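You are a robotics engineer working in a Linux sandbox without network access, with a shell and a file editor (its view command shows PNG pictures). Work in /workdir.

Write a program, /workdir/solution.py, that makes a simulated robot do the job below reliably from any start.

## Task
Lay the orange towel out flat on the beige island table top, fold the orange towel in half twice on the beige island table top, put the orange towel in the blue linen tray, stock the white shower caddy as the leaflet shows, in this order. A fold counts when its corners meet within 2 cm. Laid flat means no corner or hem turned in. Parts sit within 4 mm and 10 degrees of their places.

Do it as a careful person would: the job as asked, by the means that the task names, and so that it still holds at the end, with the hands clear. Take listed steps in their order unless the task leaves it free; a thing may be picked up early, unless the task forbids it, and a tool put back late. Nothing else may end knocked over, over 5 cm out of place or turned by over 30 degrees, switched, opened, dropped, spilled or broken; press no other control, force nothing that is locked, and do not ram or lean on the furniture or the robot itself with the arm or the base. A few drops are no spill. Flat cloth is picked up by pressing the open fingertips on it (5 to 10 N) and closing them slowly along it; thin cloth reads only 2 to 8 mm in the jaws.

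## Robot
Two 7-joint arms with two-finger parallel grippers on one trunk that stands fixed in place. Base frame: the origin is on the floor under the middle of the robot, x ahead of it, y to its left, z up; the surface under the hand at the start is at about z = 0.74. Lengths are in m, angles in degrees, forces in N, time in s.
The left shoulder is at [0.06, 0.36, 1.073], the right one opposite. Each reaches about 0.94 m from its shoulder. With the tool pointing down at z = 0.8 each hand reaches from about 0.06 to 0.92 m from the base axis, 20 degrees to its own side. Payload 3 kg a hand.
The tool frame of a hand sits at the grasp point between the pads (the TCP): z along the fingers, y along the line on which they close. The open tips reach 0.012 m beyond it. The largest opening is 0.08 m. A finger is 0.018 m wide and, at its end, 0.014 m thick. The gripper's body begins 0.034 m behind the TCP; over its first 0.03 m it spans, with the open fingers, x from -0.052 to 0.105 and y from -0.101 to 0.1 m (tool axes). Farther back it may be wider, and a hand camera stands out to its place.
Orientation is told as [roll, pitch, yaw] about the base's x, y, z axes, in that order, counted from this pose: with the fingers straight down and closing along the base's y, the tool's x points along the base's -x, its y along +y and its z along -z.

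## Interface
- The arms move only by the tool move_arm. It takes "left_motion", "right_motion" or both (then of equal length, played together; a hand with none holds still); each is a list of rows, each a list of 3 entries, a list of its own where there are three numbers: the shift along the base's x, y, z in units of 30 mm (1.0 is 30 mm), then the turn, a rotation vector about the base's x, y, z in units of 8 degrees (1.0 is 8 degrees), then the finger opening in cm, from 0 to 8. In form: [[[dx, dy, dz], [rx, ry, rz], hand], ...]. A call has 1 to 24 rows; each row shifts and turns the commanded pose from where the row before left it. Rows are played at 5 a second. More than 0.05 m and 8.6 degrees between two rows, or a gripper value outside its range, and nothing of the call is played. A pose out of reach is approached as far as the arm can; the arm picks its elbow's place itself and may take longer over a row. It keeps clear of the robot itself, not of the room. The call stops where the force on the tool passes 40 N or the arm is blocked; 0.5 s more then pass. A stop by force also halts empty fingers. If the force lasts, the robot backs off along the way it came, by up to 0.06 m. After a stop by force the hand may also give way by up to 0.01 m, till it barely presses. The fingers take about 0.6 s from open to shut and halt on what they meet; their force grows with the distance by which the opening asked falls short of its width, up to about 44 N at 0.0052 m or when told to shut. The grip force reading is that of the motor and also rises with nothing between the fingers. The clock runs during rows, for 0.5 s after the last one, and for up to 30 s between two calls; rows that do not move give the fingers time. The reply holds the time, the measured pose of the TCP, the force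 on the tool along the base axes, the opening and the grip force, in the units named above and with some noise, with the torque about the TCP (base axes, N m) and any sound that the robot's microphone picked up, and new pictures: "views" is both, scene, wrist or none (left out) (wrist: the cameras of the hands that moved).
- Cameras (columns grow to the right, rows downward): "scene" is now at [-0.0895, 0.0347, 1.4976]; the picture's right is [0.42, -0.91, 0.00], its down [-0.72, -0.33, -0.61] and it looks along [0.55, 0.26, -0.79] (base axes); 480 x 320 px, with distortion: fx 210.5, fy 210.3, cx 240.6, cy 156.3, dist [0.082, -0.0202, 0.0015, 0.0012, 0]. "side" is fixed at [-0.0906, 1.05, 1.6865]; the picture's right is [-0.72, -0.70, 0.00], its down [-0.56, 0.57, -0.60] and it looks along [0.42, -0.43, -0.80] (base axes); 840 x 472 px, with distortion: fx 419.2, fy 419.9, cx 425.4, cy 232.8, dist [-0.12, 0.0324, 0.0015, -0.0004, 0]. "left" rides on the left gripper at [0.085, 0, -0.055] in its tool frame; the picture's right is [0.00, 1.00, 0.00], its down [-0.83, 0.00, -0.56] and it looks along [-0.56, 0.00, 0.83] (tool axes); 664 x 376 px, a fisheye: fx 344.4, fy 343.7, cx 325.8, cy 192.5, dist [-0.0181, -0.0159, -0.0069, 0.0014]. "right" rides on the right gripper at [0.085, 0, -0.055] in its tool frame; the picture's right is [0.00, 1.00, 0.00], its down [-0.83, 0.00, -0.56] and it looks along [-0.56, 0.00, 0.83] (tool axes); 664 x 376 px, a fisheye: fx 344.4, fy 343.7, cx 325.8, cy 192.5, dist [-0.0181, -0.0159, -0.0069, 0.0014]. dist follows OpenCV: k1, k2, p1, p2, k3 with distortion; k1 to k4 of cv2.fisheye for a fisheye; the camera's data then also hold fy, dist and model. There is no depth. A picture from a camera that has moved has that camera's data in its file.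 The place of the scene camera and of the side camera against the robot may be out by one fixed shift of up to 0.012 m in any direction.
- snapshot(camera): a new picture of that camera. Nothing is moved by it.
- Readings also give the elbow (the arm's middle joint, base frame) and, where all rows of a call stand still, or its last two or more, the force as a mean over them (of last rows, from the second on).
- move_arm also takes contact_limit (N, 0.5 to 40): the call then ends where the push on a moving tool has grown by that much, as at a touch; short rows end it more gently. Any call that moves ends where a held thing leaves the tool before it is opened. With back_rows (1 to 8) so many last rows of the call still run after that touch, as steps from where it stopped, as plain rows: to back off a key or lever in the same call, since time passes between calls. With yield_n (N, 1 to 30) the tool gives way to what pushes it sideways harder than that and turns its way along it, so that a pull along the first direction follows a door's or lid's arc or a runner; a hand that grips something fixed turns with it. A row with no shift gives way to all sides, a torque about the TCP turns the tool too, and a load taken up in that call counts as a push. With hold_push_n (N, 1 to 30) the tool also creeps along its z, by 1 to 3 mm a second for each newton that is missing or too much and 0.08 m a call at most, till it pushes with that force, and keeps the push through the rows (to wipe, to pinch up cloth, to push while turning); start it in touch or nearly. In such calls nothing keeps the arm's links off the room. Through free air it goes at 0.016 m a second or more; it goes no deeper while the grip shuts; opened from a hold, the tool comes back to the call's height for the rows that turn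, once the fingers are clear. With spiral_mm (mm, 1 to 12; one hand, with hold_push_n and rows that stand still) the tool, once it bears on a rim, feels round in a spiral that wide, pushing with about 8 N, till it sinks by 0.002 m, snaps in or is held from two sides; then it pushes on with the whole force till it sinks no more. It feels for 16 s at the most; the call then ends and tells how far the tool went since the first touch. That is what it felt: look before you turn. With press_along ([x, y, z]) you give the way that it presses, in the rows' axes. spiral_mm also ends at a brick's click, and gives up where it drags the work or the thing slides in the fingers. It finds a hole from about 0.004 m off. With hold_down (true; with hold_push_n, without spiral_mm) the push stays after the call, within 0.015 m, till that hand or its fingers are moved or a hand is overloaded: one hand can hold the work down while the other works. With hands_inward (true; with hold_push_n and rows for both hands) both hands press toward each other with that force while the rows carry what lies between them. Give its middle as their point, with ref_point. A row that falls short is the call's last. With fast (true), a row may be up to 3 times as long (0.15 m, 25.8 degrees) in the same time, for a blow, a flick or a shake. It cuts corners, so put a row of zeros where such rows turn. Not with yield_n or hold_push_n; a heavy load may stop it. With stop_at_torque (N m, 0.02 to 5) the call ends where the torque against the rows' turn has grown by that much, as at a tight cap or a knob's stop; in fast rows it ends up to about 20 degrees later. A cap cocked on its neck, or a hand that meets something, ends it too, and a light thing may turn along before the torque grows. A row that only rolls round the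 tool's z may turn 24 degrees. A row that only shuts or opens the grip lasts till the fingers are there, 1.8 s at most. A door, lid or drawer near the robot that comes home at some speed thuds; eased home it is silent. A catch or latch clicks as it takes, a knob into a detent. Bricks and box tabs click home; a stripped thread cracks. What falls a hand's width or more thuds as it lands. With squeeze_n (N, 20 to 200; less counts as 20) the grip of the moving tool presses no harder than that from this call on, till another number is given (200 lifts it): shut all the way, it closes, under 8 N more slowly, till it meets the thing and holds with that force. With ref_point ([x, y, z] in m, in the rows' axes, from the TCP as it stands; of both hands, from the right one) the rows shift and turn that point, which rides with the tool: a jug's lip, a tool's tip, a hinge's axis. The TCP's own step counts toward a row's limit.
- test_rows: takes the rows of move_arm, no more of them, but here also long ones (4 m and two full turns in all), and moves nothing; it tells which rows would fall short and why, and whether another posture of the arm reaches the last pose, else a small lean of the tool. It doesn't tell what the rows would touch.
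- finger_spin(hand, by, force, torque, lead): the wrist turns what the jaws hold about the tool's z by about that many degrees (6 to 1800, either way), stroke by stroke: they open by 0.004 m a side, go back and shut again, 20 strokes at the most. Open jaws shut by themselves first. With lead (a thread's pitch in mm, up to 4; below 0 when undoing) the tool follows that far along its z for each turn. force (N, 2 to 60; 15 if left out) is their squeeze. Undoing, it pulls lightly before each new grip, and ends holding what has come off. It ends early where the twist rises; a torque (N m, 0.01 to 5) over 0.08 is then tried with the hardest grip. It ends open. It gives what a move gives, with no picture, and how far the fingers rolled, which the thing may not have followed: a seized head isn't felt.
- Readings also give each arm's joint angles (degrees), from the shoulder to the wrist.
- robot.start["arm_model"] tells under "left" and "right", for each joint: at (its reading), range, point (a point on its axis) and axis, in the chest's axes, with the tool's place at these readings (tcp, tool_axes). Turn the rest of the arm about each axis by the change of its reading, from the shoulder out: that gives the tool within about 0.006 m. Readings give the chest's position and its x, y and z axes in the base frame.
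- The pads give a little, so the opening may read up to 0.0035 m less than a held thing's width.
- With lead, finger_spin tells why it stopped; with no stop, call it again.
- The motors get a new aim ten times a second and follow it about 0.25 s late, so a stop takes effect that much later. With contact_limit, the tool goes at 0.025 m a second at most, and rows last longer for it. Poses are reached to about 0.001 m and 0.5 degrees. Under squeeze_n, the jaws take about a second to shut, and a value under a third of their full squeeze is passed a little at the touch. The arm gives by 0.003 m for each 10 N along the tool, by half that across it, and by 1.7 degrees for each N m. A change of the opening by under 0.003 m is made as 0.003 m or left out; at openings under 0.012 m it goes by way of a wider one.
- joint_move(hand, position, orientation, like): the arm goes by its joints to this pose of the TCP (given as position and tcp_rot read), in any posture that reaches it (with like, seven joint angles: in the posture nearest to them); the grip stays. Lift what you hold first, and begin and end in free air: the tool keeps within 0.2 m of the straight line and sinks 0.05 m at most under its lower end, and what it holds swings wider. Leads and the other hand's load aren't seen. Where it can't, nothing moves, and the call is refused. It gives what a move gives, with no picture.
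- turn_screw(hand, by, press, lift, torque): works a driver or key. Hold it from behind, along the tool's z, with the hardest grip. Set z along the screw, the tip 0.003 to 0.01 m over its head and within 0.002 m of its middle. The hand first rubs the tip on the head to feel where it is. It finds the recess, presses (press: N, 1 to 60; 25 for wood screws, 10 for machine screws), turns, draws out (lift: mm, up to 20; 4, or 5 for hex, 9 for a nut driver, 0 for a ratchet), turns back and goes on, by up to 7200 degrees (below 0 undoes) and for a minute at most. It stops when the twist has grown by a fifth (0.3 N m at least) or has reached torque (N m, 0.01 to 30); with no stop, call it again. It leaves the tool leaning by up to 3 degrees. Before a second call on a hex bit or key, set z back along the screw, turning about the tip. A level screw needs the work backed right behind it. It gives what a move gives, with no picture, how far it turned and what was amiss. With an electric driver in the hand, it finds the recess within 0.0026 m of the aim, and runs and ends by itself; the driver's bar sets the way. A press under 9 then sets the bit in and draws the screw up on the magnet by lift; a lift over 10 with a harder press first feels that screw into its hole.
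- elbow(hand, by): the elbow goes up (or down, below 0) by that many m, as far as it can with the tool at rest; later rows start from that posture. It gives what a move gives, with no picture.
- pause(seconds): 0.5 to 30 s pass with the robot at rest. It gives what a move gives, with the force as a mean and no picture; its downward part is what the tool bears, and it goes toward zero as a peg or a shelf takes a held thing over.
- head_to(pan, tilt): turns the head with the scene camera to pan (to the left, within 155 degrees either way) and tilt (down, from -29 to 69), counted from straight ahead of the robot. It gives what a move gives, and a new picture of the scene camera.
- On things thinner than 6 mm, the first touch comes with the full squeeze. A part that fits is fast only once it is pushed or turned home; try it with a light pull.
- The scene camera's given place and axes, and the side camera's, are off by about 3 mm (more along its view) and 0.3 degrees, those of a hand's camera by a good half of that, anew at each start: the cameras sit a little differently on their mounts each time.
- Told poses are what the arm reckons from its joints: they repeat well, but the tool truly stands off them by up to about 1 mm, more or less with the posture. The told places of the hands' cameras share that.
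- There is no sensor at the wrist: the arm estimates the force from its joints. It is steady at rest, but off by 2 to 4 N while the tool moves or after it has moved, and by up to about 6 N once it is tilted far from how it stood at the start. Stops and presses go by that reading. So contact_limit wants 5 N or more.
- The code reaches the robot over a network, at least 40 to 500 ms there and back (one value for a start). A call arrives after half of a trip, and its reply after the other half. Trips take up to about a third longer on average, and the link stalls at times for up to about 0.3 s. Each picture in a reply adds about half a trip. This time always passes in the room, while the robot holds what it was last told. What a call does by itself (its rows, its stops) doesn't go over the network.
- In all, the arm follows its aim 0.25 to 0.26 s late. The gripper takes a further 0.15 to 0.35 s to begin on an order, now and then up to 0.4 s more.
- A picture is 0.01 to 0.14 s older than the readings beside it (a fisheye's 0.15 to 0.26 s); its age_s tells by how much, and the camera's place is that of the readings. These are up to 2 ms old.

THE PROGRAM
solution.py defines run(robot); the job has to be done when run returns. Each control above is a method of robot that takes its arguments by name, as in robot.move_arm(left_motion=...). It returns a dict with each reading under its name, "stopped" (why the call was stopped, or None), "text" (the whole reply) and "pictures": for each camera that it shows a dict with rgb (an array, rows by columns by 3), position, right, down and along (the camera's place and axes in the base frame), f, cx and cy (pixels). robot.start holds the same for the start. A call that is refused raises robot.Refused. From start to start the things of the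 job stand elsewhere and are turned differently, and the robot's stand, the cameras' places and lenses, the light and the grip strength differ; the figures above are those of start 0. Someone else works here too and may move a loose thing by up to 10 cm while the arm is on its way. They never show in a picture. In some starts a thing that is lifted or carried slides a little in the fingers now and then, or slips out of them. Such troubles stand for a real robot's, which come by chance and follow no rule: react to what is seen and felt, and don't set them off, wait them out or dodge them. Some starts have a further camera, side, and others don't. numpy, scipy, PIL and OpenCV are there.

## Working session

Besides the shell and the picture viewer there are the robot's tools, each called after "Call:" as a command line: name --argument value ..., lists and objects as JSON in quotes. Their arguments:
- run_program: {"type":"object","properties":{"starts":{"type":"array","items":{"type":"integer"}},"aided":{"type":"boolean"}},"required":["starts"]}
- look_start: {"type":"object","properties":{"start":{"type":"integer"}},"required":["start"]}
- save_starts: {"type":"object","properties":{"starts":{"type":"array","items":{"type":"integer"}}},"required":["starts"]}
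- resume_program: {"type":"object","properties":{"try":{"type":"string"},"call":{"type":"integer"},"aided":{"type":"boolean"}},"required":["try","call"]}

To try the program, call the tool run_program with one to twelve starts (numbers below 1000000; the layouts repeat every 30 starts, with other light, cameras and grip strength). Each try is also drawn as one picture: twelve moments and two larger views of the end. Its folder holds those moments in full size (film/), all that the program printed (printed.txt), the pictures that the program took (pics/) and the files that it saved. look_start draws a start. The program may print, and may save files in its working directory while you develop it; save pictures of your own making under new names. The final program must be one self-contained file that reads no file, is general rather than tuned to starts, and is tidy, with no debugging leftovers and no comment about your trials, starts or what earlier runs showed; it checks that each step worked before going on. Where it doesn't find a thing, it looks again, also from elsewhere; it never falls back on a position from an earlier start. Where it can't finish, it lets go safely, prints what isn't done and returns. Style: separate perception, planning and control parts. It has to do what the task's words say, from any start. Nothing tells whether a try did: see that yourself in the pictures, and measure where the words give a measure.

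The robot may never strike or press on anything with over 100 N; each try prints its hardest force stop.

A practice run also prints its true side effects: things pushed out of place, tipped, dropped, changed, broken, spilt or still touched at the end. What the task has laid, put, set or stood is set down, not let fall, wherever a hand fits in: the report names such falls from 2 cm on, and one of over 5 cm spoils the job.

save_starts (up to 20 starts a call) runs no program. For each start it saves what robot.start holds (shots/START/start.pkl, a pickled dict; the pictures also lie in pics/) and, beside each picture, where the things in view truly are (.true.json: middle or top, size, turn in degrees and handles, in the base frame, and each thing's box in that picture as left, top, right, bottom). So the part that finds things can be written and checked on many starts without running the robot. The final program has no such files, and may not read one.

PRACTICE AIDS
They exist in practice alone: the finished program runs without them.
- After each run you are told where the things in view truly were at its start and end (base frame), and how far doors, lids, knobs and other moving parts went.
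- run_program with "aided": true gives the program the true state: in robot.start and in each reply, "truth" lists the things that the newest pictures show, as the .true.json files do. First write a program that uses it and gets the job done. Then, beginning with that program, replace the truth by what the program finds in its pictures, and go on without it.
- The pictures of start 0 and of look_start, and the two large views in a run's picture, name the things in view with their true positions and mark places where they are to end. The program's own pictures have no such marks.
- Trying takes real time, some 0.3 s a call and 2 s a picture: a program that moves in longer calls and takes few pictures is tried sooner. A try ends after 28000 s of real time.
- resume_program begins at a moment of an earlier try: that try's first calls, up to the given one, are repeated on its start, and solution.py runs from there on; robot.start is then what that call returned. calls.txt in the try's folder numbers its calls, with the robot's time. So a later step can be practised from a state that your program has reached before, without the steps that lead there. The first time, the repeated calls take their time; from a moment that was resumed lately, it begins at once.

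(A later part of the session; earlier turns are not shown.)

```bash
cd /workdir; cat src/c_stock.py src/z_dev.py dev/full.py
```

```text
# ---- Handling the items, which is the left hand's work -------------------------------------------------

Grasp = namedtuple("Grasp", "pose width cost")  # the pose is the tool's, in the item's frame
Goal = namedtuple("Goal", "pose cost")  # the pose is the item's
Transfer = namedtuple("Transfer", "cost item grasp opening pick drop goals")
TIGHTEST, ROOMY = 0.0025, 0.012
MOST_LEAN, LEAST_BEND = 66.0, -22.0
PICK_PLAY, DROP_PLAY = 0.012, 0.006
DEAD_END = 35.0


def surface(corners, spacing):
    """Points on the faces of a part that is given by its eight corners."""
    counts = [int(np.ceil(norm(np.diff(corners, axis=axis)).max() / spacing)) + 1 for axis in range(3)]
    shares = lattice(*(np.linspace(0, 1, count) for count in counts)).reshape(-1, 3)
    shares = shares[(shares % 1 == 0).any(1)]
    return np.column_stack([ndimage.map_coordinates(corners[..., axis], shares.T, order=1) for axis in range(3)])


FINGER_POINTS = np.vstack([surface(part, 0.005) for part in FINGER])
BODY_POINTS = np.vstack([WRIST, *(surface(part, 0.009) for part in HAND)])
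PAD_POINTS = lattice(np.linspace(-0.008, 0.008, 7), [0.0], np.linspace(-0.006, 0.011, 7)).reshape(-1, 3)


def hand_points(opening):
    return np.vstack([BODY_POINTS, *((FINGER_POINTS + Y * opening / 2) * (1, side, 1) for side in (-1, 1))])


def room(points, solids):
    """The least distance, up to ROOMY, that the points keep from the solids on their way straight down."""
    least, low, high = ROOMY, points.min(0), points.max(0)
    for solid in solids:
        extent = np.abs(solid.rotation) @ solid.half
        x0, y0, _ = solid.centre - extent - least
        x1, y1, z1 = solid.centre + extent + least
        if least < TIGHTEST or low[0] > x1 or high[0] < x0 or low[1] > y1 or high[1] < y0 or low[2] > z1:
            continue
        near = points[points[:, 2] < z1]
        near = near[(near[:, 0] > x0) & (near[:, 0] < x1) & (near[:, 1] > y0) & (near[:, 1] < y1)]
        for level in solid.centre[2] + extent[2] * np.array((0.0,) if solid.rotation[2, 2] > 0.999 else (0.0, 0.7)):
            near[:, 2] = np.maximum(near[:, 2], level)
            least = solid.distance(near).min(initial=least)
    return least


def effort(pose):
    """What a pose of the left hand costs; infinite where the hand leans too much or cannot get there."""
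    lean = np.degrees(np.arccos(np.clip(-pose[1][2, 2], -1, 1)))
    if lean > MOST_LEAN or abs(pose[1][2, 1]) > 0.33 or strain(LEFT, pose):
        return np.inf
    wound, bend = twist(LEFT, pose), wrist_bend(LEFT, pose)
    if wound > MOST_TWIST - lean / 3 or bend < LEAST_BEND:
        return np.inf
    cramp = max(0.0, 10 - bend) / 15 + max(0.0, 0.30 - span(LEFT, pose)) / 0.03
    return (lean / 35) ** 2 + (wound / 100) ** 2 + cramp ** 2 + 8 * abs(pose[1][2, 1])


@functools.cache
def grasps(item):
    """The ways of holding an item, but for its symmetries; they cost more the less of the pads bears on it."""
    top = item.height / 2
    if item.round:
        ways = [(item.parts[0], 0, pitch, Z * (top - depth)) for pitch in range(-30, 31, 15) for depth in (0.001, 0.003)]
        ways += [(item.parts[1], 0, side * pitch, X * side * 0.004 + Z * (top - depth))
                 for side in (-1, 1) for pitch in (38, 45, 52, 60, 90, 105, 120) for depth in (0.027, 0.031, 0.036, 0.042)]
    else:
        top -= item.bristles
        depths = (-0.003, -0.001, 0.002, 0.006, 0.012, 0.02)
        ways = [(item.parts[-1], 0, pitch, X * shift + Z * (top - depth))
                for pitch in range(-90, 91, 15) for shift in np.arange(-3, 4) * 0.008 for depth in depths]
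        ways += [(item.parts[-1], 90, side * pitch, Y * side * shift + Z * (top - depth)) for side in (-1, 1)
                 for pitch in (0, 30, 45, 52, 58, 64, 90, 110) for shift in (0, 0.004, 0.008, 0.01) for depth in depths[1:]]
    found = []
    for part, yaw, pitch, place in ways:
        pose, width = (place, tool(yaw, pitch)), 2 * part.half[0 if yaw else 1]
        bearing = np.mean(part.distance(carried(PAD_POINTS, pose)) < 0)
        if bearing > 0.4 and clearance(carried(hand_points(width + 0.003), pose), item.parts).min() > 0.001:
            found.append(Grasp(pose, width, 12 * (1 - bearing) ** 2 + (norm(place[:2]) / 0.02) ** 2))
    return sorted(found, key=lambda grasp: grasp.cost)


def best_pose(item, grasp, goals, play, solids, bound=np.inf, present=None):
    """The cheapest pose of the hand that has the item at one of the goals, with its cost; (inf, None) if none is."""
    options = []
    for goal, symmetry in itertools.product(goals, item.symmetries):
        pose = compose((goal.pose[0], goal.pose[1] @ symmetry), grasp.pose)
        if goal.cost < bound:
            change = 0 if present is None else np.sqrt(abs(3 - np.sum(present * pose[1])))
            options.append((goal.cost + effort(pose) + change, pose))
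    best, points = (np.inf, None), hand_points(grasp.width + play)
    for cost, pose in sorted(options, key=lambda option: option[0]):
        if cost >= min(bound, best[0]):
            break
        gap = room(carried(points, pose), solids)
        cost += ((ROOMY - gap) / 0.004) ** 2
        if gap >= TIGHTEST and cost < best[0]:
            best = cost, pose
    return best


def detour(start, end):
    """An upright pose, well out from the shoulder, by way of which the wrist leans over without flipping."""
    (lean0, yaw0), (lean1, yaw1) = lean_and_yaw(LEFT, start), lean_and_yaw(LEFT, end)
    place = at_height(SHOULDERS[LEFT] + toward(heading((start[0] + end[0]) / 2 - SHOULDERS[LEFT])) * 0.52, 0.97)
    return eased(LEFT, place, (yaw0 + yaw1) / 2) if norm(lean1 - lean0) > 55 else None


def way_in(item, grasp, pose):
    """Poses that dip a block's far front corner into its pocket, slide it to the walls and right the block."""
    middle, axes = compose(pose, inverse(grasp.pose))
    far, front = axes[:, 0] * np.copysign(1, -grasp.pose[0][0]), axes[:, 1] * np.copysign(1, -axes[0, 1])
    corner = middle + (far * item.size[0] + front * item.size[1] - Z * item.height) / 2
    poses = []
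    for inset, height, tilt in ((3.2, 8, 1), (3.2, -3, 1), (-1.5, -3.5, 1), (-1.2, -4, 0.5), (-0.8, -6, 0)):
        rotation = turn(np.cross(Z, 7 * far + 11 * front) * tilt)
        place = at_height(corner - (far + front) * inset / 1000, CADDY_TOP_Z + height / 1000)
        poses.append((place + rotation @ (pose[0] - corner), rotation @ pose[1]))
    return [*poses, (at_height(poses[-1][0], pose[0][2]), pose[1])]


class Stock:
    """What is known of the caddy, its board, the items, the towel and the free table round them."""

    def __init__(self, table, caddy, board, heap, spots):
        self.table, self.caddy, self.board, self.heap, self.spots = table, caddy, board, heap, spots
        self.loose, self.seated = {}, []

    def poses(self):
        return self.loose | {item: seat(item, self.caddy) for item in self.seated}

    def things(self, but=None):
        return [caddy_solid(self.caddy)] + [solid for item, pose in self.poses().items() if item is not but
                                            for solid in item.solids(pose)]

    def obstacles(self, but=None):
        """The things, the table, the board, the towel, the tray, and the room behind the caddy where the leaflet stands."""
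        table, tray, things = self.table, self.table.tray, self.things()
        heap = [post for post in self.heap if clearance(post.centre, things) > 0.045]
        return [Solid(table.spot(1, 0, TABLE_Z - 0.1), (1, 2, 0.1)), self.board, *self.things(but), *heap,
                Solid(at_height(tray.middle, TABLE_Z), (*TRAY_SIZE / 2, 0.04), tray.rotation),
                Solid((self.caddy[0][0] + 0.7, table.lane, TABLE_Z), (0.5, 2, 0.22))]

    def seats(self, item):
        """The item in its pocket, or so little above its seat that the pocket guides it there."""
        return [Goal(raised(seat(item, self.caddy), height), height / 0.003) for height in np.arange(0, 0.015, 0.002)]

    def free_spot(self, item, beyond=-np.inf):
        """The roomiest place on the bare table, to the left of a line, that is in easy reach."""
        places, radii = self.spots
        radii = np.minimum(radii, clearance(places, [self.board, *self.things(item)]))
        usable = np.nonzero((radii > 0.05) & (places[:, 1] > max(beyond, self.table.lane - 0.05)))[0]
        scores = [min(radii[index], 0.13) - 0.4 * abs(span(LEFT, (places[index], tool())) - 0.42) for index in usable]
        if not scores:
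            raise Trouble("there is no free place on the table")
        return places[usable[np.argmax(scores)]]

    def places(self, item, upright, beyond=-np.inf):
        """The item on the bare table, upright or as it rests now; a block may be let go tilted a little."""
        rotation, spot = np.eye(3) if upright else levelled(item, self.loose[item][1]), self.free_spot(item, beyond)
        yaws = [0] if item.round and upright else range(0, 180 if upright else 360, 30)
        tilts = (0, -6, 6, -12, 12) if upright and not item.round else (0,)
        return [Goal(resting(item, spot, turn(yaw * Z) @ turn(tilt * X) @ rotation, TABLE_Z), abs(tilt) / 4)
                for yaw, tilt in itertools.product(yaws, tilts)]

    def stopovers(self, item, upright, beyond=-np.inf, dead_ends=True):
        """Places on the table, each dearer by what it costs to go on from it: upright if the item lies, else to its pocket."""
        goals, around = self.places(item, upright, beyond), self.obstacles(item)
        standing = is_upright(goals[0].pose)
        onward = self.seats(item) if standing else self.places(item, True, beyond)

        @functools.cache
        def drop_cost(index):
            return best_pose(item, grasps(item)[index], onward, DROP_PLAY, around)[0]

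        def onward_cost(pose):
            least = DEAD_END
            for index, grasp in enumerate(grasps(item)):
                if grasp.cost + (drop_cost(index) if standing else 0) < least:
                    cost = grasp.cost + best_pose(item, grasp, [Goal(pose, 0.0)], PICK_PLAY, around, least - grasp.cost)[0]
                    least = min(least, cost + drop_cost(index)) if cost < least else least
            return least

        costs = np.array([goal.cost + onward_cost(resting(item, goal.pose[0], levelled(item, goal.pose[1]), TABLE_Z))
                          for goal in goals])
        return [Goal(goal.pose, cost - costs.min()) for goal, cost in zip(goals, costs) if dead_ends or cost < DEAD_END]

    def transfers(self, item, goals, bound=np.inf, among=None, present=None):
        """The cheapest ways of taking the item to one of the goals, the best first; if need be, with the fingers barely open."""
        around, start, found = self.obstacles(item), [Goal(self.loose[item], 0.0)], []
        for play in (PICK_PLAY, DROP_PLAY):
            for grasp in among or grasps(item):
                pick_cost, pick = best_pose(item, grasp, start, play, around, bound - grasp.cost, present)
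                if pick is not None:
                    drop_cost, drop = best_pose(item, grasp, goals, DROP_PLAY, around, bound - grasp.cost - pick_cost, pick[1])
                    if drop is not None:
                        found.append(Transfer(grasp.cost + pick_cost + drop_cost, item, grasp, grasp.width + play, pick, drop, goals))
                        bound = min(bound, found[-1].cost + 2)
            if found:
                break
        return sorted(found, key=lambda transfer: transfer.cost)

    def steps_to_seat(self, item):
        """Lists of transfers that help the item to its pocket: upright, straight there, into the open, or a neighbour away."""
        if not is_upright(self.loose[item], 40):
            yield self.transfers(item, self.stopovers(item, upright=True))
        yield self.transfers(item, self.seats(item))
        yield self.transfers(item, self.stopovers(item, upright=False, dead_ends=False))
        yield from self.steps_to_clear(item)

    def steps_out_of_lane(self, item):
        beyond = self.table.lane + 0.3
        yield self.transfers(item, self.places(item, True, beyond), 15)
        yield self.transfers(item, self.stopovers(item, False, beyond))
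        yield from self.steps_to_clear(item, beyond)

    def steps_to_clear(self, item, beyond=-np.inf):
        ends = np.array([self.loose[item][0], seat(item, self.caddy)[0]])
        distances = {other: norm(pose[0] - ends).min() for other, pose in self.loose.items() if other is not item}
        for other in sorted(distances, key=distances.get):
            if distances[other] < 0.16 and norm(self.free_spot(other, beyond) - self.loose[other][0]) > 0.06:
                yield self.transfers(other, self.places(other, False, beyond))

    def in_lane(self):
        return [item for item, pose in self.loose.items() if carried(item.skin, pose)[:, 1].min() < self.table.lane + 0.225]

    def way_over(self, start, end, points, but=None):
        """Poses above the start and the end, at the least height at which the points pass everything."""
        solids, lowest = self.obstacles(but), max(start[0][2], end[0][2])
        for z in np.arange(lowest, lowest + 0.25, 0.01):
            ends = [(at_height(pose[0], z), pose[1]) for pose in (start, end)]
            path = rows_between(LEFT, *ends, rows_needed(LEFT, *ends, 0.015, 8))
            if all(room(carried(points, raised(pose, -0.01)), solids) >= ROOMY for pose in path):
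                break
        return ends

    def lookout(self, item, pose, yaws, slant=35):
        """The pose from which the camera sees most of the item from close by."""
        def score(option):
            sights = carried(item.spots, pose), carried(CAMERA_PLACE, option)
            return in_sight(*sights, self.things(item)).mean() - 0.1 * min(effort(option), 99)

        options = (viewpoint(LEFT, pose[0], yaw, 0.19, slant) for yaw in yaws)
        return max((raised(option, max(0.0, 0.89 - option[0][2])) for option in options), key=score)



# ---------------- dev ----------------
import os, pickle, time, traceback, functools
np.set_printoptions(precision=3, suppress=True, linewidth=200)
_log = open('log.txt', 'w'); _T0 = time.time()
START = int(os.getcwd().split('start')[-1]) if 'start' in os.getcwd() else 0
def print(*a): _log.write(' '.join(str(x) for x in a) + '\n'); _log.flush()
class Spy:
    def __init__(s, r): s.r = r; s.start = r.start; s.Refused = r.Refused; s.n = 0; s.truth = {}; s.last = r.start; s.tag = ''
    def __getattr__(s, name):
        def call(**kw):
            out = getattr(s.r, name)(**kw); s.n += 1
            if 'time' in out and 'left_position' in out: s.last = out
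            if name in ('move_arm', 'joint_move'):
                hs = [h for h in ('left', 'right') if h + '_motion' in kw or kw.get('hand') == h]
                print(f'  {s.n} t={out["time"]:.0f}', name[0], {k: v for k, v in kw.items() if 'motion' not in k and name == 'move_arm'} or '',
                      *[f'{h[0]}: {out[h+"_position"]} {out[h+"_tcp_rot"]} F{out[h+"_ft_force"]} o={out[h+"_opening"]} j={[round(j) for j in out[h+"_joint angles"]]}' for h in hs], (out['stopped'] or '')[:90])
                extra = [l for l in out['text'].split('\n') if not l.startswith(('time', 'left_', 'right_', 'chest', 'head', 'stopped', 'truth', 'stops so')) and l.strip() and 'joints allow' not in l]
                if extra and not out['stopped']: print('    TEXT', ' | '.join(extra)[:300])
            if name == 'test_rows': print(f'  {s.n} test', out['text'][:200])
            if out.get('pictures'):
                cam = next(iter(out['pictures'])); tr = {t['name']: t for t in out.get('truth') or [] if 'centre' in t}; s.truth.update(tr)
                pickle.dump(dict(pictures=dict(out['pictures']), truth=out.get('truth'), opening=s.last.get(cam + '_opening'), reading={k: v for k, v in s.last.items() if k.startswith(('left', 'right'))}, mount=np.array(ARMS[0].mounts[cam]) if ARMS and cam in ('left', 'right') else None), open(f'snap_{s.n:03d}_{cam}_{s.tag}.pkl', 'wb'))
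                t = tr.get('orange towel')
                print(f'  {s.n} snap {cam} {s.tag}', *( [t['own_corners'], t['lies_open'], t['top_z']] if t and s.tag[:2] != 'c_' else []))
            return out
        return call
ARMS = []; SPY = []
def brief(v):
    if isinstance(v, Corner): return f"C({v.tip[:2]} {v.inward:.0f} {v.flaw:.0f})"
    if isinstance(v, Rectangle): return f'Rect(mid={v.middle[:2]} yaw={v.yaw:.1f} size={v.size*1000} ext={v.extent*1000} gaps={v.corner_gaps*1000} bulge={v.bulge*1000:.1f} whole={v.whole})'
    if isinstance(v, Outline): return f'Outline(mid={v.middle[:2]} area={v.area/0.141:.3f} hidden={v.hidden.sum()})'
    if isinstance(v, Item): return v.colour
    if isinstance(v, Table): return f'Table(edge={v.edge:.4f} lane={v.lane:.4f} {brief(v.tray)})'
    if isinstance(v, tuple) and len(v) == 2 and getattr(v[1], 'shape', 0) == (3, 3):
        return f'P({np.round(v[0],4).tolist()} z={np.round(v[1][:,2],2).tolist()} x={heading(v[1][:,0]):.1f})'
    if isinstance(v, dict): return '{' + ', '.join(f'{brief(k)}: {brief(x)}' for k, x in v.items()) + '}'
    if isinstance(v, (list, tuple)): return '[' + ', '.join(brief(x) for x in v[:8]) + ']'
    if isinstance(v, float): return f'{v:.4f}'
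    return str(v) if isinstance(v, (np.ndarray, str, int, type(None))) else type(v).__name__
def trace(cls, prefix=''):
    for name, f in list(vars(cls).items()):
        if callable(f) and not name.startswith('_') and not isinstance(f, staticmethod):
            def w(self, *a, _f=f, _n=name, **k):
                old = SPY[0].tag; SPY[0].tag = prefix + _n
                print(f'> {_n}', *map(brief, a), *[f'{x}={brief(y)}' for x, y in k.items()], f'real={time.time()-_T0:.0f}')
                try: r = _f(self, *a, **k)
                except Trouble as e: print(f'! {_n}: {e}'); raise
                finally: SPY[0].tag = old
                if r is not None: print(f'< {_n}', brief(r))
                return r
            setattr(cls, name, w)
_init = Arms.__init__
def _i(self, robot): _init(self, robot); ARMS.append(self)
Arms.__init__ = _i
trace(TowelWork)
if 'CaddyWork' in globals(): trace(CaddyWork, 'c_')
def rect(o):
    try: r = Rectangle(o); print('RECT', brief(r)); return r
    except Trouble as e: print('RECT none')
_real_run = globals().get('run')
def run(robot):
    spy = Spy(robot); SPY.append(spy)
    try: (globals().get('trial') or _real_run)(spy)
    except Exception: print(traceback.format_exc())
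    print('END', spy.last['time'], f'real={time.time()-_T0:.0f}')
def tru(item, pose):
    t = SPY[0].truth.get(item.name)
    return f' vs true {((pose[0]-t["centre"])*1e3).round(1)} t{t["tilt"]} y{t["yaw"]}' if t and pose is not None else ''
def spyfn(name, say):
    f = globals()[name]
    def w(*a, **k):
        t0 = time.process_time(); r = f(*a, **k); print(f'= {name}', say(r, *a, **k), f'cpu={time.process_time()-t0:.1f}'); return r
    globals()[name] = w
spyfn('refine_item', lambda r, it, *a: f'{it.colour} {brief(r)}{tru(it, r)}')
spyfn('held_pose', lambda r, it, p, g, *a: f'{it.colour} {"SAME" if r is p else "SLIP"} {brief(r)}{tru(it, r)}' + (f' shift {(g[1].T@(r[0]-p[0])*1e3).round(1)} turn {(g[1].T@turn_between(p[1], r[1])).round(1)}' if r else ''))
spyfn('pose_in_pocket', lambda r, it, c, *a: f'{it.colour} ' + (f'h={(r[0]-seat(it, c)[0])[2]*1e3:.1f} z={r[1][:,2].round(2)}' if r else 'None') + tru(it, seat(it, c)))
spyfn('fit_caddy', lambda r, c, *a, **k: (f'{brief(r[0])} moved {((r[0][0]-c[0])*1e3).round(1)} true {SPY[0].truth.get("white shower caddy", {}).get("centre")}' if r else 'None'))
spyfn('find_items', lambda r, *a: ''.join(f'\n=    {i.colour} {brief(p)}{tru(i, p)}' for i, p in r.items()))
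_brief = brief
def brief(v):
    if isinstance(v, Transfer): return f'T({v.item.colour} c={v.cost:.1f} {brief(v.grasp)} pick={ang(v.pick)} drop={ang(v.drop)})'
    if isinstance(v, Grasp): return f'G({(v.pose[0]*1e3).round(1)} w={v.width*1e3:.0f})'
    if isinstance(v, list) and v and isinstance(v[0], (Transfer, Grasp, Solid, View)): return f'[{len(v)}]'
    if isinstance(v, np.ndarray) and v.size > 9: return 'pts'
    return _brief(v)
def ang(p): return f'{p[0].round(4).tolist()}{np.round(Rotation.from_matrix(p[1]@tool()).as_euler("xyz", degrees=True)).astype(int).tolist()}'
_look = TowelWork.look
def look(self, *a, **k):
    o = _look(self, *a, **k); rect(o); print('CORNERS', [(c.tip[:2].round(3).tolist(), round(c.inward), round(c.flaw)) for c in o.corners()]); return o
TowelWork.look = look

LIMIT=[1e9]
_mv = Arms.move
def mv(self, *a, **k):
    if SPY[0].last['time'] > LIMIT[0]: raise RuntimeError('enough')
    return _mv(self, *a, **k)
Arms.move = mv
def guard(cls, name, secs):
    f = getattr(cls, name)
    def w(self): LIMIT[0] = SPY[0].last['time'] + secs; return f(self)
    setattr(cls, name, w)
guard(CaddyWork, 'clear_lane', 220); guard(TowelWork, "do", 520); guard(CaddyWork, 'do', 430)
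```

```bash
cd /workdir; cat dev/ev.sh dev/sg.sh; dev/ev.sh 072 "241 242 257 263 266" 170; ls runs 2>/dev/null | tail -3; ls
```

```text
#!/bin/bash
# ev.sh RUN [starts]: troubles with the robot's time
cd /workdir; for d in runs/$1_start*; do s=${d##*start}; if [ -n "$2" ] && [[ ",$2," != *",$s,"* ]]; then continue; fi; echo "== $s"
awk '/ t=[0-9]+ /{match($0,/t=[0-9]+/); t=substr($0,RSTART+2,RLENGTH-2)} /^(Look|Begin|Laying|Not|The |END|RuntimeError|[A-Za-z]*Error)/{print t": "$0} /^> (do|clear_lane|fold|put_in_tray|take_diagonal|take_corners) /{printf "%s:%s ", t, $2}' $d/log.txt | cut -c1-${3:-200}; done
#!/bin/bash
# sg.sh RUN START t0 t1 [width]: the log between two robot times
cd /workdir; awk -v a=$3 -v b=$4 '/ t=[0-9]+ /{match($0,/t=[0-9]+/); t=substr($0,RSTART+2,RLENGTH-2)+0} t>=a&&t<=b' runs/$1_start$2/log.txt | grep -vE 'pressing_height|has_layers|check_layers|^[<>] (look|check_scene|is_above|go_over|in_reach|check_caddy|release|note_pocket)|^RECT|test every' | sed -E 's/ j=\[[^]]*\]//g; s/real=.*//; s/ cpu=.*//; s/, /,/g; s/stopped in row/STOP/; s/\(..... hand\): the force on the tool//' | cut -c1-${5:-190}
072_start263
072_start266
072_start268
__pycache__
dev
mk.sh
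mr.sh
pics
runs
shots
solution.py
src
start0
tmp
```

```bash
cd /workdir; dev/ev.sh 072 241,242,257,263,266 170; grep -n "pink" runs/072_start241/log.txt | tail -22 | cut -c1-200
```

```text
== 241
8:clear_lane 185:do 199:take_diagonal 316:fold 364:fold 396:put_in_tray 445:do 683: Looking at the items anew: the hand has no room to take the item
722: Looking at the items anew: the hand has no room to take the item
766: Looking at the items anew: the hand has no room to take the item
812: Looking at the items anew: the hand has no room to take the item
862: Looking at the items anew: the hand has no room to take the item
876: RuntimeError: enough
876: END 875.5 real=1889
== 242
6:clear_lane 109:do 119:take_diagonal 238:fold 286:fold 314:put_in_tray 364:do 565: Looking at the items anew: the pink soap bar is not where it was
614: Looking at the items anew: the pink soap bar is not where it was
665: Looking at the items anew: the pink soap bar is not where it was
799: RuntimeError: enough
799: END 798.7 real=1737
== 257
7:clear_lane 78: Looking at the items anew: the purple deodorant bottle sits too badly in the fingers
150: Looking at the items anew: the blue shower gel bottle is no longer where it was
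228: RuntimeError: enough
228: END 228.2 real=433
== 263
6:clear_lane 101:do 110:take_diagonal 240:fold 286:fold 324:put_in_tray 351: Beginning again with the towel: a layer of the towel slipped out of the fingers
376:take_diagonal 517:fold 564:fold 594:put_in_tray 621: RuntimeError: enough
621: END 620.8 real=1710
== 266
8:clear_lane 98:do 106:take_diagonal 164: Laying the towel flat, once more: the right hand lost what it held
180:take_diagonal 357:fold 407:fold 435:put_in_tray 480:do 748: END 748.1 real=1839
136:> set_down T(pink c=1.8 G([-8.  0. 21.] w=22) pick=[0.4129, 0.6174, 0.794][0, -15, -14] drop=[0.702, 0.6133, 0.784][0, -15, -14]) real=212
143:= held_pose pink SAME P([0.7097, 0.6115, 0.7825] z=[0.0, 0.0, 1.0] x=-13.5) vs true [ 1.7 -0.5  0.5] t1 y-13.0 shift [0. 0. 0.] turn [0. 0. 0.] cpu=0.0
144:> check_scene View pink real=223
147:> stand pink G([-8.  0. 21.] w=22) P([0.702, 0.6133, 0.784] z=[0.25, -0.06, -0.97] x=166.4) real=223
236:= pose_in_pocket pink None vs true [-174.1  144.1   16. ] t0 y-13.0 cpu=0.1
237:> note_pocket pink None 0.0040 real=347
245:=    pink P([0.7103, 0.6118, 0.763] z=[0.0, 0.0, 1.0] x=-13.0) vs true [ 1.3 -1.2  0. ] t0 y-13.0
540:= pose_in_pocket pink None vs true [-174.   144.2   16. ] t0 y-13.0 cpu=0.0
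541:> note_pocket pink None 0.0040 real=1244
549:=    pink P([0.7106, 0.612, 0.763] z=[0.0, 0.0, 1.0] x=167.3) vs true [ 1.6 -1.   0. ] t0 y-13.0
905:= pose_in_pocket pink None vs true [-174.3  144.1   16. ] t0 y-13.0 cpu=0.1
906:> note_pocket pink None 0.0040 real=1649
910:=    pink P([0.7101, 0.6118, 0.763] z=[0.0, 0.0, 1.0] x=-13.3) vs true [ 1.1 -1.2  0. ] t0 y-13.0
954:= pose_in_pocket pink None vs true [-174.2  144.    16. ] t0 y-13.0 cpu=0.1
955:> note_pocket pink None 0.0040 real=1723
959:=    pink P([0.7101, 0.6117, 0.763] z=[0.0, 0.0, 1.0] x=-13.1) vs true [ 1.1 -1.3  0. ] t0 y-13.0
1003:= pose_in_pocket pink None vs true [-174.3  143.9   16. ] t0 y-13.0 cpu=0.1
1004:> note_pocket pink None 0.0040 real=1800
1008:=    pink P([0.7102, 0.6117, 0.763] z=[0.0, 0.0, 1.0] x=167.1) vs true [ 1.2 -1.3  0. ] t0 y-13.0
1052:= pose_in_pocket pink None vs true [-174.2  144.    16. ] t0 y-13.0 cpu=0.1
1053:> note_pocket pink None 0.0040 real=1864
1057:=    pink P([0.7103, 0.6117, 0.763] z=[0.0, 0.0, 1.0] x=166.9) vs true [ 1.3 -1.3  0. ] t0 y-13.0
```

```bash
cd /workdir; cat dev/lib2.py; cat dev/t13.py | head -30; sed -n 1040,1075p runs/072_start241/log.txt | cut -c1-210; ls runs/072_start241/*.pkl | tail -9
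```

```text
import sys,time,glob,pickle,re
exec(''.join(open(f).read() for f in sorted(glob.glob('/workdir/src/[a-c]_*.py'))))
np.set_printoptions(precision=3,suppress=True,linewidth=200)
def save(n,im): cv2.imwrite('/workdir/tmp/'+n+'.png',np.ascontiguousarray(im[...,::-1]) if im.ndim==3 else im)
def L(f,mount=None):
    r=pickle.load(open(f,'rb')); m=mount if mount is not None else r.get('mount'); m=np.zeros(6) if m is None else m
    v=View(next(iter(r['pictures'].values())),r.get('opening') or 0.08,m); v.rec=r
    return v,{t['name']:t for t in r.get('truth') or [] if 'centre' in t}
from sheet import tile
import sys; sys.path.insert(0,'/workdir/dev')
from lib2 import *
for d in sorted(glob.glob('/workdir/runs/0[34]*')):
    try: lines=open(d+'/log.txt').read().split('\n')
    except: continue
    for i,l in enumerate(lines):
        m=re.match(r'= held_pose (pink|yellow) (\w+) P\((\[.*?\]) z=(\[.*?\]) x=(.*?)\)',l)
        if not m: continue
        n=[re.match(r'\s+(\d+) snap',x) for x in lines[i-4:i]]; n=[x for x in n if x][-1][1]
        fs=glob.glob(d+f'/snap_{int(n):03d}_*')
        if not fs: continue
        v,T=L(fs[0]); item=[it for it in ITEMS if it.colour==m[1]][0]
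        if item.name not in T or 'reading' not in v.rec: continue
        z=unit(np.array(eval(m[4]))); x=toward(float(m[5])); x=unit(x-Z*(x@z)/z[2]) if abs(z[2])>0.5 else None
        if x is None: continue
        pose=(np.array(eval(m[3])),np.column_stack([x,np.cross(z,x),z]))
        r=v.rec['reading']; ro,pi,ya=r['left_tcp_rot']; grip=(np.array(r['left_position']),tool(ya,pi,ro))
        sil=silhouettes_at(item,pose,[v],0.025)
        f,mis=fit_pose(item,pose,sil,along_axes(SLIPPING,grip[1]),[],(0.006,0.002,0.0))
        t=np.array(T[item.name]['centre']); nxt=[x[:16] for x in lines[i:i+40] if x.startswith('< insert')][:1]
        print(d[-12:],m[1],m[2],'prior',((pose[0]-t)*1e3).round(1),'fit',((f[0]-t)*1e3).round(1),'tilt true',T[item.name]['tilt'],'fit %.1f'%np.degrees(np.arccos(abs(f[1][2,2]))),'mis %.2f'%mis,nxt)
  457 t=855 m  l: [0.5678, 0.717, 0.904] [0.1, 2.8, 70.1] F[0.3, -0.4, -2.6] o=0.0799 j=[-79, 36, 48, 108, -31, 53, 54] 
  458 snap left c_locate_caddy
= fit_caddy P([0.5618, 0.699, 0.784] z=[0.0, 0.0, 1.0] x=0.0) moved [ 0.  -1.4  0. ] true [0.561, 0.7, 0.767] cpu=0.3
< locate_caddy P([0.5618, 0.699, 0.784] z=[0.0, 0.0, 1.0] x=0.0)
= pose_in_pocket green h=-0.8 z=[-0.    0.01  1.  ] vs true [ 0.8 -1.   0.5] t0 y179.0 cpu=0.1
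> note_pocket green P([0.5849, 0.7617, 0.8027] z=[-0.0, 0.01, 1.0] x=90.0) 0.0040 real=1863
= pose_in_pocket blue h=-1.8 z=[-0.01 -0.    1.  ] vs true [1.8 0.  0.5] t0 y23.0 cpu=0.1
> note_pocket blue P([0.5845, 0.6988, 0.8017] z=[-0.01, -0.0, 1.0] x=90.0) 0.0040 real=1863
= pose_in_pocket orange h=-0.6 z=[-0. -0.  1.] vs true [ 1.8 -1.   0.5] t0 y115.0 cpu=0.1
> note_pocket orange P([0.5843, 0.6367, 0.8029] z=[-0.0, -0.0, 1.0] x=90.0) 0.0040 real=1863
= pose_in_pocket purple h=1.0 z=[-0.  0.  1.] vs true [ 0.8 -2.   0.5] t0 y65.0 cpu=0.1
> note_pocket purple P([0.5352, 0.6996, 0.7945] z=[-0.0, 0.0, 1.0] x=90.0) 0.0040 real=1864
= pose_in_pocket pink None vs true [-174.2  144.    16. ] t0 y-13.0 cpu=0.1
> note_pocket pink None 0.0040 real=1864
= pose_in_pocket yellow None vs true [207.8 -66.    6. ] t0 y-178.0 cpu=0.1
> note_pocket yellow None 0.0040 real=1864
= find_items 
=    pink P([0.7103, 0.6117, 0.763] z=[0.0, 0.0, 1.0] x=166.9) vs true [ 1.3 -1.3  0. ] t0 y-13.0
=    yellow P([0.3276, 0.7065, 0.773] z=[0.0, 0.0, 1.0] x=-179.1) vs true [ 0.6 -0.5  0. ] t0 y-178.0 cpu=1.4
> transfer generator real=1865
  459 t=859 m  l: [0.5679, 0.7171, 0.9493] [0.1, 2.7, 70.1] F[0.4, 0.5, -2.7] o=0.0799 j=[-80, 31, 51, 107, -27, 57, 52] 
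  460 t=862 j  l: [0.48, 0.6517, 0.9699] [0.2, 0.1, 0.1] F[-0.9, 0.4, -1.9] o=0.0799 j=[-36, 2, 1, 133, 0, 46, -34] 
> in_reach [] real=1872
> in_reach [] real=1878
! transfer: the hand has no room to take the item
Looking at the items anew: the hand has no room to take the item
> let_go real=1878
  461 t=871 m  l: [0.48, 0.6516, 0.9699] [0.1, 0.1, 0.2] F[-0.8, 0.5, -2.1] o=0.0799 j=[-36, 2, 1, 133, 0, 46, -34] 
< let_go False
> survey real=1884
  462 t=872 m  r: [0.4196, -0.0285, 1.02] [-0.2, -0.3, 45.0] F[-0.8, 1.3, -0.9] o=0.0797 j=[60, -7, -17, 134, -3, 52, 0] 
  463 t=874 m  l: [0.4632, 0.4634, 0.9941] [-0.2, -7.2, -75.4] F[0.9, 0.9, -1.9] o=0.0799 j=[-18, -16, 1, 149, 10, 48, -99] 
  464 t=876 m  l: [0.4633, 0.4637, 0.994] [-0.2, -7.3, -75.2] F[0.7, 0.2, -1.4] o=0.0799 j=[-18, -16, 1, 149, 10, 48, -99] 
  465 snap left c_survey
Traceback (most recent call last):
  File "solution.py", line 2149, in run
runs/072_start241/snap_435_left_c_locate_caddy.pkl
runs/072_start241/snap_440_left_c_survey.pkl
runs/072_start241/snap_443_left_c_survey.pkl
runs/072_start241/snap_446_left_c_survey.pkl
runs/072_start241/snap_449_left_c_survey.pkl
runs/072_start241/snap_452_left_c_survey.pkl
runs/072_start241/snap_455_left_c_survey.pkl
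runs/072_start241/snap_458_left_c_locate_caddy.pkl
runs/072_start241/snap_465_left_c_survey.pkl
```

```bash
cd /workdir; sed -n 1,330p src/b_see.py
```

```text
# ======================================================================================================
# Perception
# ======================================================================================================

# Colours as directions and least strengths in the plane (log red/green, log blue/green), counted from
# the table's own beige, so that neither brightness nor colour cast matters.
COLOURS = {"pink": (3, 78, 0.155), "purple": (56, 92, 0.31), "blue": (108, 152, 0.40), "green": (192, 228, 0.40),
           "yellow": (256, 287, 0.33), "orange": (289, 340, 0.30)}
BEIGE = np.array([0.07, -0.17])


def commonest(pairs, guess, reach):
    """The commonest of the pairs of values that lie within reach of a guess."""
    counts, *edges = np.histogram2d(*pairs.T, 50, np.column_stack([guess - reach, guess + reach]))
    cell = np.unravel_index(ndimage.gaussian_filter(counts, 1.5).argmax(), counts.shape)
    return np.array([edge[index:index + 2].mean() for edge, index in zip(edges, cell)])


class View:
    """A picture of a hand camera, with its geometry and its colours."""

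    def __init__(self, picture, opening, mount=np.zeros(6), tone=None):
        self.rgb = np.asarray(picture["rgb"])
        u, _, vt = np.linalg.svd(np.array([picture["right"], picture["down"], picture["along"]], float))
        self.told = np.array(picture["position"], float), u @ vt
        self.focal = np.array([picture["f"], picture["fy"]])
        self.middle = np.array([picture["cx"], picture["cy"]])
        self.distortion = np.array(picture["dist"], float)
        self.remount(mount)
        self.usable, self.masks = self._usable(opening), {}
        self._measure_colours(tone)

    def remount(self, mount):
        """Correct the camera's told pose by a shift and a turn in its own axes."""
        place, axes = self.told
        self.place, self.axes = place + mount[:3] @ axes, turn(mount[3:]).T @ axes

    def _stretch(self, angle):
        square = np.minimum(angle, 1.35) ** 2
        return 1 + square * np.polyval(self.distortion[::-1], square)

    def _pixels(self, local):
        off_axis = np.hypot(local[..., 0], local[..., 1]) + 1e-12
        angle = np.arctan2(off_axis, local[..., 2])
        return local[..., :2] * (angle * self._stretch(angle) / off_axis)[..., None] * self.focal + self.middle

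    def project(self, points):
        return self._pixels((points - self.place) @ self.axes.T)

    def rays(self, pixels):
        flat = (pixels - self.middle) / self.focal
        radius = norm(flat) + 1e-12
        angle = radius
        for _ in range(8):
            angle = radius / self._stretch(angle)
        return np.concatenate([flat * (np.sin(angle) / radius)[..., None], np.cos(angle)[..., None]], -1) @ self.axes

    def on_level(self, pixels, z):
        rays = self.rays(pixels)
        return self.place + rays * ((z - self.place[2]) / np.minimum(rays[..., 2], -1e-3))[..., None]

    def sample(self, image, points):
        """Values of a one-channel image where the points appear; 0 outside the picture."""
        pixels = self.project(points)
        return ndimage.map_coordinates(image, [pixels[..., 1], pixels[..., 0]], np.float32, order=1)

    def shows(self, points, solids=()):
        """Which points lie in the picture with neither the fingers nor one of the solids before them."""
        return (self.sample(self.usable, points) > 0.99) & in_sight(points, self.place, solids)

    def _usable(self, opening):
        """The part of the picture that is not taken by the lens's rim or the hand's own fingers."""
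        height, width = self.rgb.shape[:2]
        columns, rows = np.meshgrid(np.arange(width), np.arange(height))
        usable = (norm((np.dstack([columns, rows]) - self.middle) / self.focal) < 1.0).astype(np.uint8)
        for side, section in itertools.product((-1, 1), FINGER):
            points = section.reshape(-1, 3) * (1, side, 1) + Y * side * opening / 2
            hull = cv2.convexHull(np.round(self._pixels((points - CAMERA_PLACE) @ CAMERA_AXES.T)).astype(np.int32))
            cv2.fillConvexPoly(usable, hull, 0)
        return cv2.erode(usable, np.ones((11, 11), np.uint8), borderType=cv2.BORDER_CONSTANT, borderValue=0)

    def _measure_colours(self, tone):
        """Count the colours from the table's; where little of it shows, from the tone that it had before."""
        smooth = cv2.GaussianBlur(self.rgb.astype(np.float32), (0, 0), 0.8) + 3
        self.grey = self.rgb.astype(np.float32).mean(2)
        chroma, bright = np.log(smooth[..., ::2] / smooth[..., 1:2]), (smooth[..., 1] > 100) & (self.usable > 0)
        self.tone = tone or (commonest(chroma[bright], BEIGE, 0.25), 180.0)
        table = (norm(chroma - self.tone[0]) < 0.05) & bright
        if table.sum() > 20000:
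            self.tone = np.median(chroma[table], 0), np.median(smooth[..., 1][table])
        self.chroma, self.light = chroma - self.tone[0], smooth[..., 1] / self.tone[1]
        self.strength = norm(self.chroma) * (smooth.max(2) > 35)
        self.hue = np.degrees(np.arctan2(self.chroma[..., 1], self.chroma[..., 0])) % 360

    def mask(self, colour):
        if colour not in self.masks:
            self.masks[colour] = self._mask(colour)
        return self.masks[colour]

    def _mask(self, colour):
        low, high, least = COLOURS[colour]
        mask = ((self.hue > low) & (self.hue < high) & (self.strength > least)).astype(np.uint8) & self.usable
        if colour == "pink":
            mask &= (self.hue < 50) | (cv2.dilate(self.mask("purple"), np.ones((15, 15), np.uint8)) == 0)
        return mask if colour == "purple" else cv2.morphologyEx(mask, cv2.MORPH_OPEN, np.ones((3, 3), np.uint8))

    def bare_table(self):
        return ((self.strength < 0.11) & (self.chroma[..., 1] < 0.06) & (self.light > 0.5)).astype(np.uint8) & self.usable

    def bare_board(self):
        return ((np.abs(self.hue - 152) < 22) & (np.abs(self.strength - 0.17) < 0.07) & (self.light > 0.4)) * self.usable


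class Plan:
    """A level grid over the table, for laying pictures out as if seen from straight above."""

    def __init__(self, low, high, step, z):
        self.low, self.step = np.array(low[:2], float), step
        self.points = lattice(np.arange(low[0], high[0], step), np.arange(low[1], high[1], step), [z])[:, :, 0]

    def share(self, views, image_of):
        """For each cell: the share of the views seeing it that mark it, and the number that see it."""
        seen = sum(view.sample(view.usable, self.points) for view in views)
        marked = sum(view.sample(image_of(view), self.points) for view in views)
        return marked / np.maximum(seen, 0.5), seen

    def place(self, cells):
        """Places of (column, row) pairs, the way OpenCV gives them."""
        return self.low + np.asarray(cells, float)[..., ::-1] * self.step

    def lookup(self, image, points):
        cells = (np.asarray(points)[..., :2] - self.low) / self.step
        return ndimage.map_coordinates(image.astype(np.float32), [cells[..., 0], cells[..., 1]], order=1)


# ---- The towel, the tray and the table's edge --------------------------------------------------------

Corner = namedtuple("Corner", "tip inward flaw")


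def largest_patch(view, colour):
    """The pixels round the largest patch of a colour."""
    mask = view.mask(colour)
    if mask.sum() > 500:
        mask = mask & (view.strength > 0.45 * np.percentile(view.strength[mask > 0], 60))
    pixels = max(cv2.findContours(mask, cv2.RETR_EXTERNAL, cv2.CHAIN_APPROX_NONE)[0], key=cv2.contourArea, default=None)
    if pixels is None or cv2.contourArea(pixels) < 1200:
        raise Trouble(f"no large {colour} thing is in view")
    return pixels[:, 0]


class Outline:
    """The rim of the largest patch of a colour, laid on a level, as points 1 mm apart that run to the left."""

    def __init__(self, view, colour, z):
        self.view, pixels = view, largest_patch(view, colour)
        points = view.on_level(ndimage.gaussian_filter1d(pixels.astype(float), 1.2, axis=0, mode="wrap"), z).clip(-2, 2)
        hidden = cv2.dilate(1 - view.usable, np.ones((7, 7), np.uint8))[pixels[:, 1], pixels[:, 0]]
        run = np.append(0, np.cumsum(norm(np.diff(points, axis=0))))
        marks = np.arange(0, run[-1], 0.001)
        self.points = np.column_stack([np.interp(marks, run, column) for column in points.T])
        self.hidden = np.interp(marks, run, hidden) > 0
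        self.area = np.cross(self.points, np.roll(self.points, -1, 0))[:, 2].sum() / 2
        if self.area < 0:
            self.points, self.hidden, self.area = self.points[::-1], self.hidden[::-1], -self.area
        self.middle = (self.points.min(0) + self.points.max(0)) / 2

    def _opening(self, near, far):
        """At each point: the angle between the rim's chords from near to far mm on either side, and its bisector."""
        ahead, behind = (unit(np.roll(self.points, side * far, 0) - np.roll(self.points, side * near, 0)) for side in (-1, 1))
        return np.degrees(np.arctan2(np.cross(ahead, behind)[:, 2], (ahead * behind).sum(1))) % 360, ahead + behind

    def corners(self):
        """The pointed places, those first that look most like a true corner of the cloth."""
        angles, inward = self._opening(0, 30)
        flaws = np.abs(self._opening(16, 36)[0] - 89) + np.abs(self._opening(4, 16)[0] - 96)
        pointed = (angles == ndimage.minimum_filter1d(angles, 60, mode="wrap")) & (angles < 150)
        pointed &= ~ndimage.maximum_filter1d(self.hidden, 30, mode="wrap")
        return [Corner(self.points[index], heading(inward[index]), flaws[index])
                for index in sorted(np.nonzero(pointed)[0], key=flaws.__getitem__)]


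class Rectangle:
    """The rectangle whose sides follow an outline; its x is the axis nearest to the base's x."""

    def __init__(self, outline):
        angle = wrap(cv2.minAreaRect(outline.points[:, :2].astype(np.float32))[2], 90)
        for _ in range(3):
            self.rotation = turn(angle * Z)
            local = (outline.points @ self.rotation)[:, :2]
            low, high = local.min(0), local.max(0)
            self.extent = high - low
            shares = (local - (low + high) / 2) / self.extent
            sides, slopes = [], []
            for axis, sign in itertools.product((0, 1), (-1, 1)):
                side = local[(sign * shares[:, axis] > 0.2) & (np.abs(shares[:, 1 - axis]) < 0.38)]
                if len(side) < 20:
                    raise Trouble("the outline is no rectangle")
                sides.append(np.median(side[:, axis]))
                slopes.append(np.polyfit(side[:, 1 - axis], side[:, axis], 1)[0] * (1 if axis else -1))
            angle += np.degrees(np.average(slopes, weights=np.repeat(self.extent[::-1] ** 2, 2)))
        self.yaw, sides = heading(self.rotation[:, 0]), np.reshape(sides, (2, 2))
        self.size = sides[:, 1] - sides[:, 0]
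        self.middle = self.rotation @ at_height(sides.mean(1), outline.middle[2])
        self.corners = self.middle + np.array([at_height(self.size / 2 * signs, 0) for signs in
                                               ((-1, -1), (1, -1), (1, 1), (-1, 1))]) @ self.rotation.T
        self.corner_gaps = norm(self.corners[:, None] - outline.points).min(1)
        self.bulge = np.abs(Solid(self.middle, (*self.size / 2, 1), self.rotation).distance(outline.points)).max()
        self.whole = not outline.hidden.any()


def hanging_length(view, held):
    """How far the towel hangs down from the point where it is held, seen from its side."""
    try:
        rays = view.rays(largest_patch(view, "orange").astype(float))
    except Trouble:
        return 0.25
    heights = view.place[2] + rays[:, 2] * abs(held[1] - view.place[1]) / np.maximum(np.abs(rays[:, 1]), 0.05)
    return float(np.clip(held[2] - heights.min(), 0.25, np.hypot(TOWEL_LENGTH, TOWEL_WIDTH) - 0.025))


def front_edge(view, tray):
    """The x at which the table begins, from the step from the dark floor to the beige top before the tray."""
    front = tray.corners[:, 0].min()
    plan = Plan((front - 0.16, tray.middle[1] - 0.05), (front - 0.008, tray.middle[1] + 0.3), 0.001, TABLE_Z)
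    seen = view.sample(view.usable, plan.points) > 0.99
    rises = np.diff(view.sample(view.light, plan.points), axis=0) * (seen[1:] & seen[:-1])
    rises = ndimage.gaussian_filter1d(np.median(rises, 1), 1.5)
    if rises.max() < 0.02:
        raise Trouble("the table's front edge is not in view")
    return plan.points[rises.argmax(), 0, 0]


# ---- The items for the caddy -------------------------------------------------------------------------

def colour_patches(view, colour, distance=None):
    """The labels of the patches of a colour small enough to be (part of) an item, and the mask of the larger ones."""
    _, labels, stats, centres = cv2.connectedComponentsWithStats(view.mask(colour))
    distance = distance or norm(view.on_level(centres, BOARD_Z + 0.03) - view.place)
    index = np.arange(len(stats), dtype=np.int32)
    large = (stats[:, 2:4].max(1) / view.focal[0] * distance > 0.16) & (index > 0)
    return (index * (~large & (stats[:, 4] >= 12))).take(labels), large.astype(np.uint8).take(labels)


class Silhouette:
    """An item's coloured part in one view, as planes through the camera that touch it all round.

    It is made of the patches that lie mostly within a margin of where the given points appear.
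    """

    def __init__(self, view, item, points, margin):
        self.view, self.normals = view, np.empty((0, 3))
        distance = norm(points.mean(0) - view.place)
        labels, self.merged = colour_patches(view, item.colour, distance)
        self.mask = (labels > 0).astype(np.uint8)
        rows, columns = np.nonzero(self.mask)
        rays, index = view.rays(np.stack([columns, rows], -1).astype(float)), labels[rows, columns]
        close = (rays @ unit(points - view.place).T).max(1) > np.cos(margin / distance)
        rays = rays[(np.bincount(index, close) > 0.6 * np.bincount(index))[index]]
        if len(rays) < 40:
            return
        ahead = unit(rays.mean(0))
        across = unit(np.cross(ahead, view.axes[1]))
        angles = np.radians(np.arange(0, 360, 10.0))[:, None]
        outward = np.cos(angles) * across + np.sin(angles) * np.cross(ahead, across)
        slopes = (rays / (rays @ ahead)[:, None] @ outward.T).max(0) + 0.2 / view.focal[0]
        self.normals = unit(outward - slopes[:, None] * ahead)


def fit_pose(item, pose, silhouettes, freedoms, others, spreads=(0.003, 0.0)):
    """Move a pose till the item's hull touches the planes of the silhouettes.

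    Each row of freedoms is a shift and a turn by one standard deviation.  Returns the pose and the
    misfit, from 0 (all planes are touched) to 1.
    """
    amounts, moved, misfit = np.zeros(len(freedoms)), pose, 1.0
    for spread in spreads:
        hull = carried(item.hull, moved)
        hiding = [*others, *(part.placed(moved) for part in item.trim)]
        planes = []
        for silhouette in silhouettes:
            view = silhouette.view
            normals = silhouette.normals[view.shows(hull, hiding)[(hull @ silhouette.normals.T).argmax(0)]]
            noise = np.full(len(normals), 0.0002 + 0.8 * norm(moved[0] - view.place) / view.focal[0])
            planes.append(np.column_stack([normals, normals @ view.place, noise]))
        planes = np.vstack(planes)
        if len(planes) < 8:
            return moved, 1.0
        normals, offsets, noise = planes[:, :3], planes[:, 3], planes[:, 4]
        for _ in range(6):
            arms = item.hull @ moved[1].T
            arms = arms[(arms @ normals.T).argmax(0)]
            gaps = ((arms + moved[0]) * normals).sum(1) - offsets
            slopes = np.hstack([normals, np.radians(np.cross(arms, normals))]) @ freedoms.T
            weights = 1 / (spread ** 2 + noise ** 2 + gaps ** 2)
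            amounts -= np.linalg.solve(slopes.T * weights @ slopes + np.eye(len(amounts)),
                                       slopes.T @ (weights * gaps) + amounts)
            motion = amounts @ freedoms
            moved = pose[0] + motion[:3], turn(motion[3:]) @ pose[1]
        misfit = np.mean(gaps ** 2 / (gaps ** 2 + 4 * noise ** 2))
    return moved, misfit


def paint_misfit(item, pose, silhouettes, others):
    """Share of the item's visible surface that lacks the colour, or has it where the label should be.

    A few spots alone count for less.
    """
    spots, normals = carried(item.spots, pose), item.spot_normals @ pose[1].T
    hiding = [*others, *(part.placed(pose) for part in item.trim)]
    wrong = []
    for silhouette in silhouettes:
        view = silhouette.view
        seen = ((unit(view.place - spots) * normals).sum(1) > 0.35) & view.shows(spots, hiding)
        seen &= view.sample(silhouette.merged, spots) < 0.5
        wrong.extend((view.sample(silhouette.mask, spots[seen]) > 0.5) != item.spot_tinted[seen])
    return sum(wrong) / max(len(wrong), 20)


def bristle_texture(item, pose, views):
    """How strongly the brightness ripples along the strip where the bristles would be."""
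    strip = lattice(np.arange(-0.026, 0.026, 0.0013), [0.0], item.height / 2 - np.array([0.003, 0.005, 0.007]))
    strip = carried(strip[:, 0], pose) + Z * 0.005
    ripples = [np.median(np.abs(np.diff(np.log(view.sample(view.grey, strip).mean(1) + 10), 2)))
               for view in views if view.shows(strip.reshape(-1, 3)).all()]
    return np.mean(ripples) if ripples else 0.0


def is_upright(pose, within=3.0):
    return pose[1][2, 2] > np.cos(np.radians(within))
```

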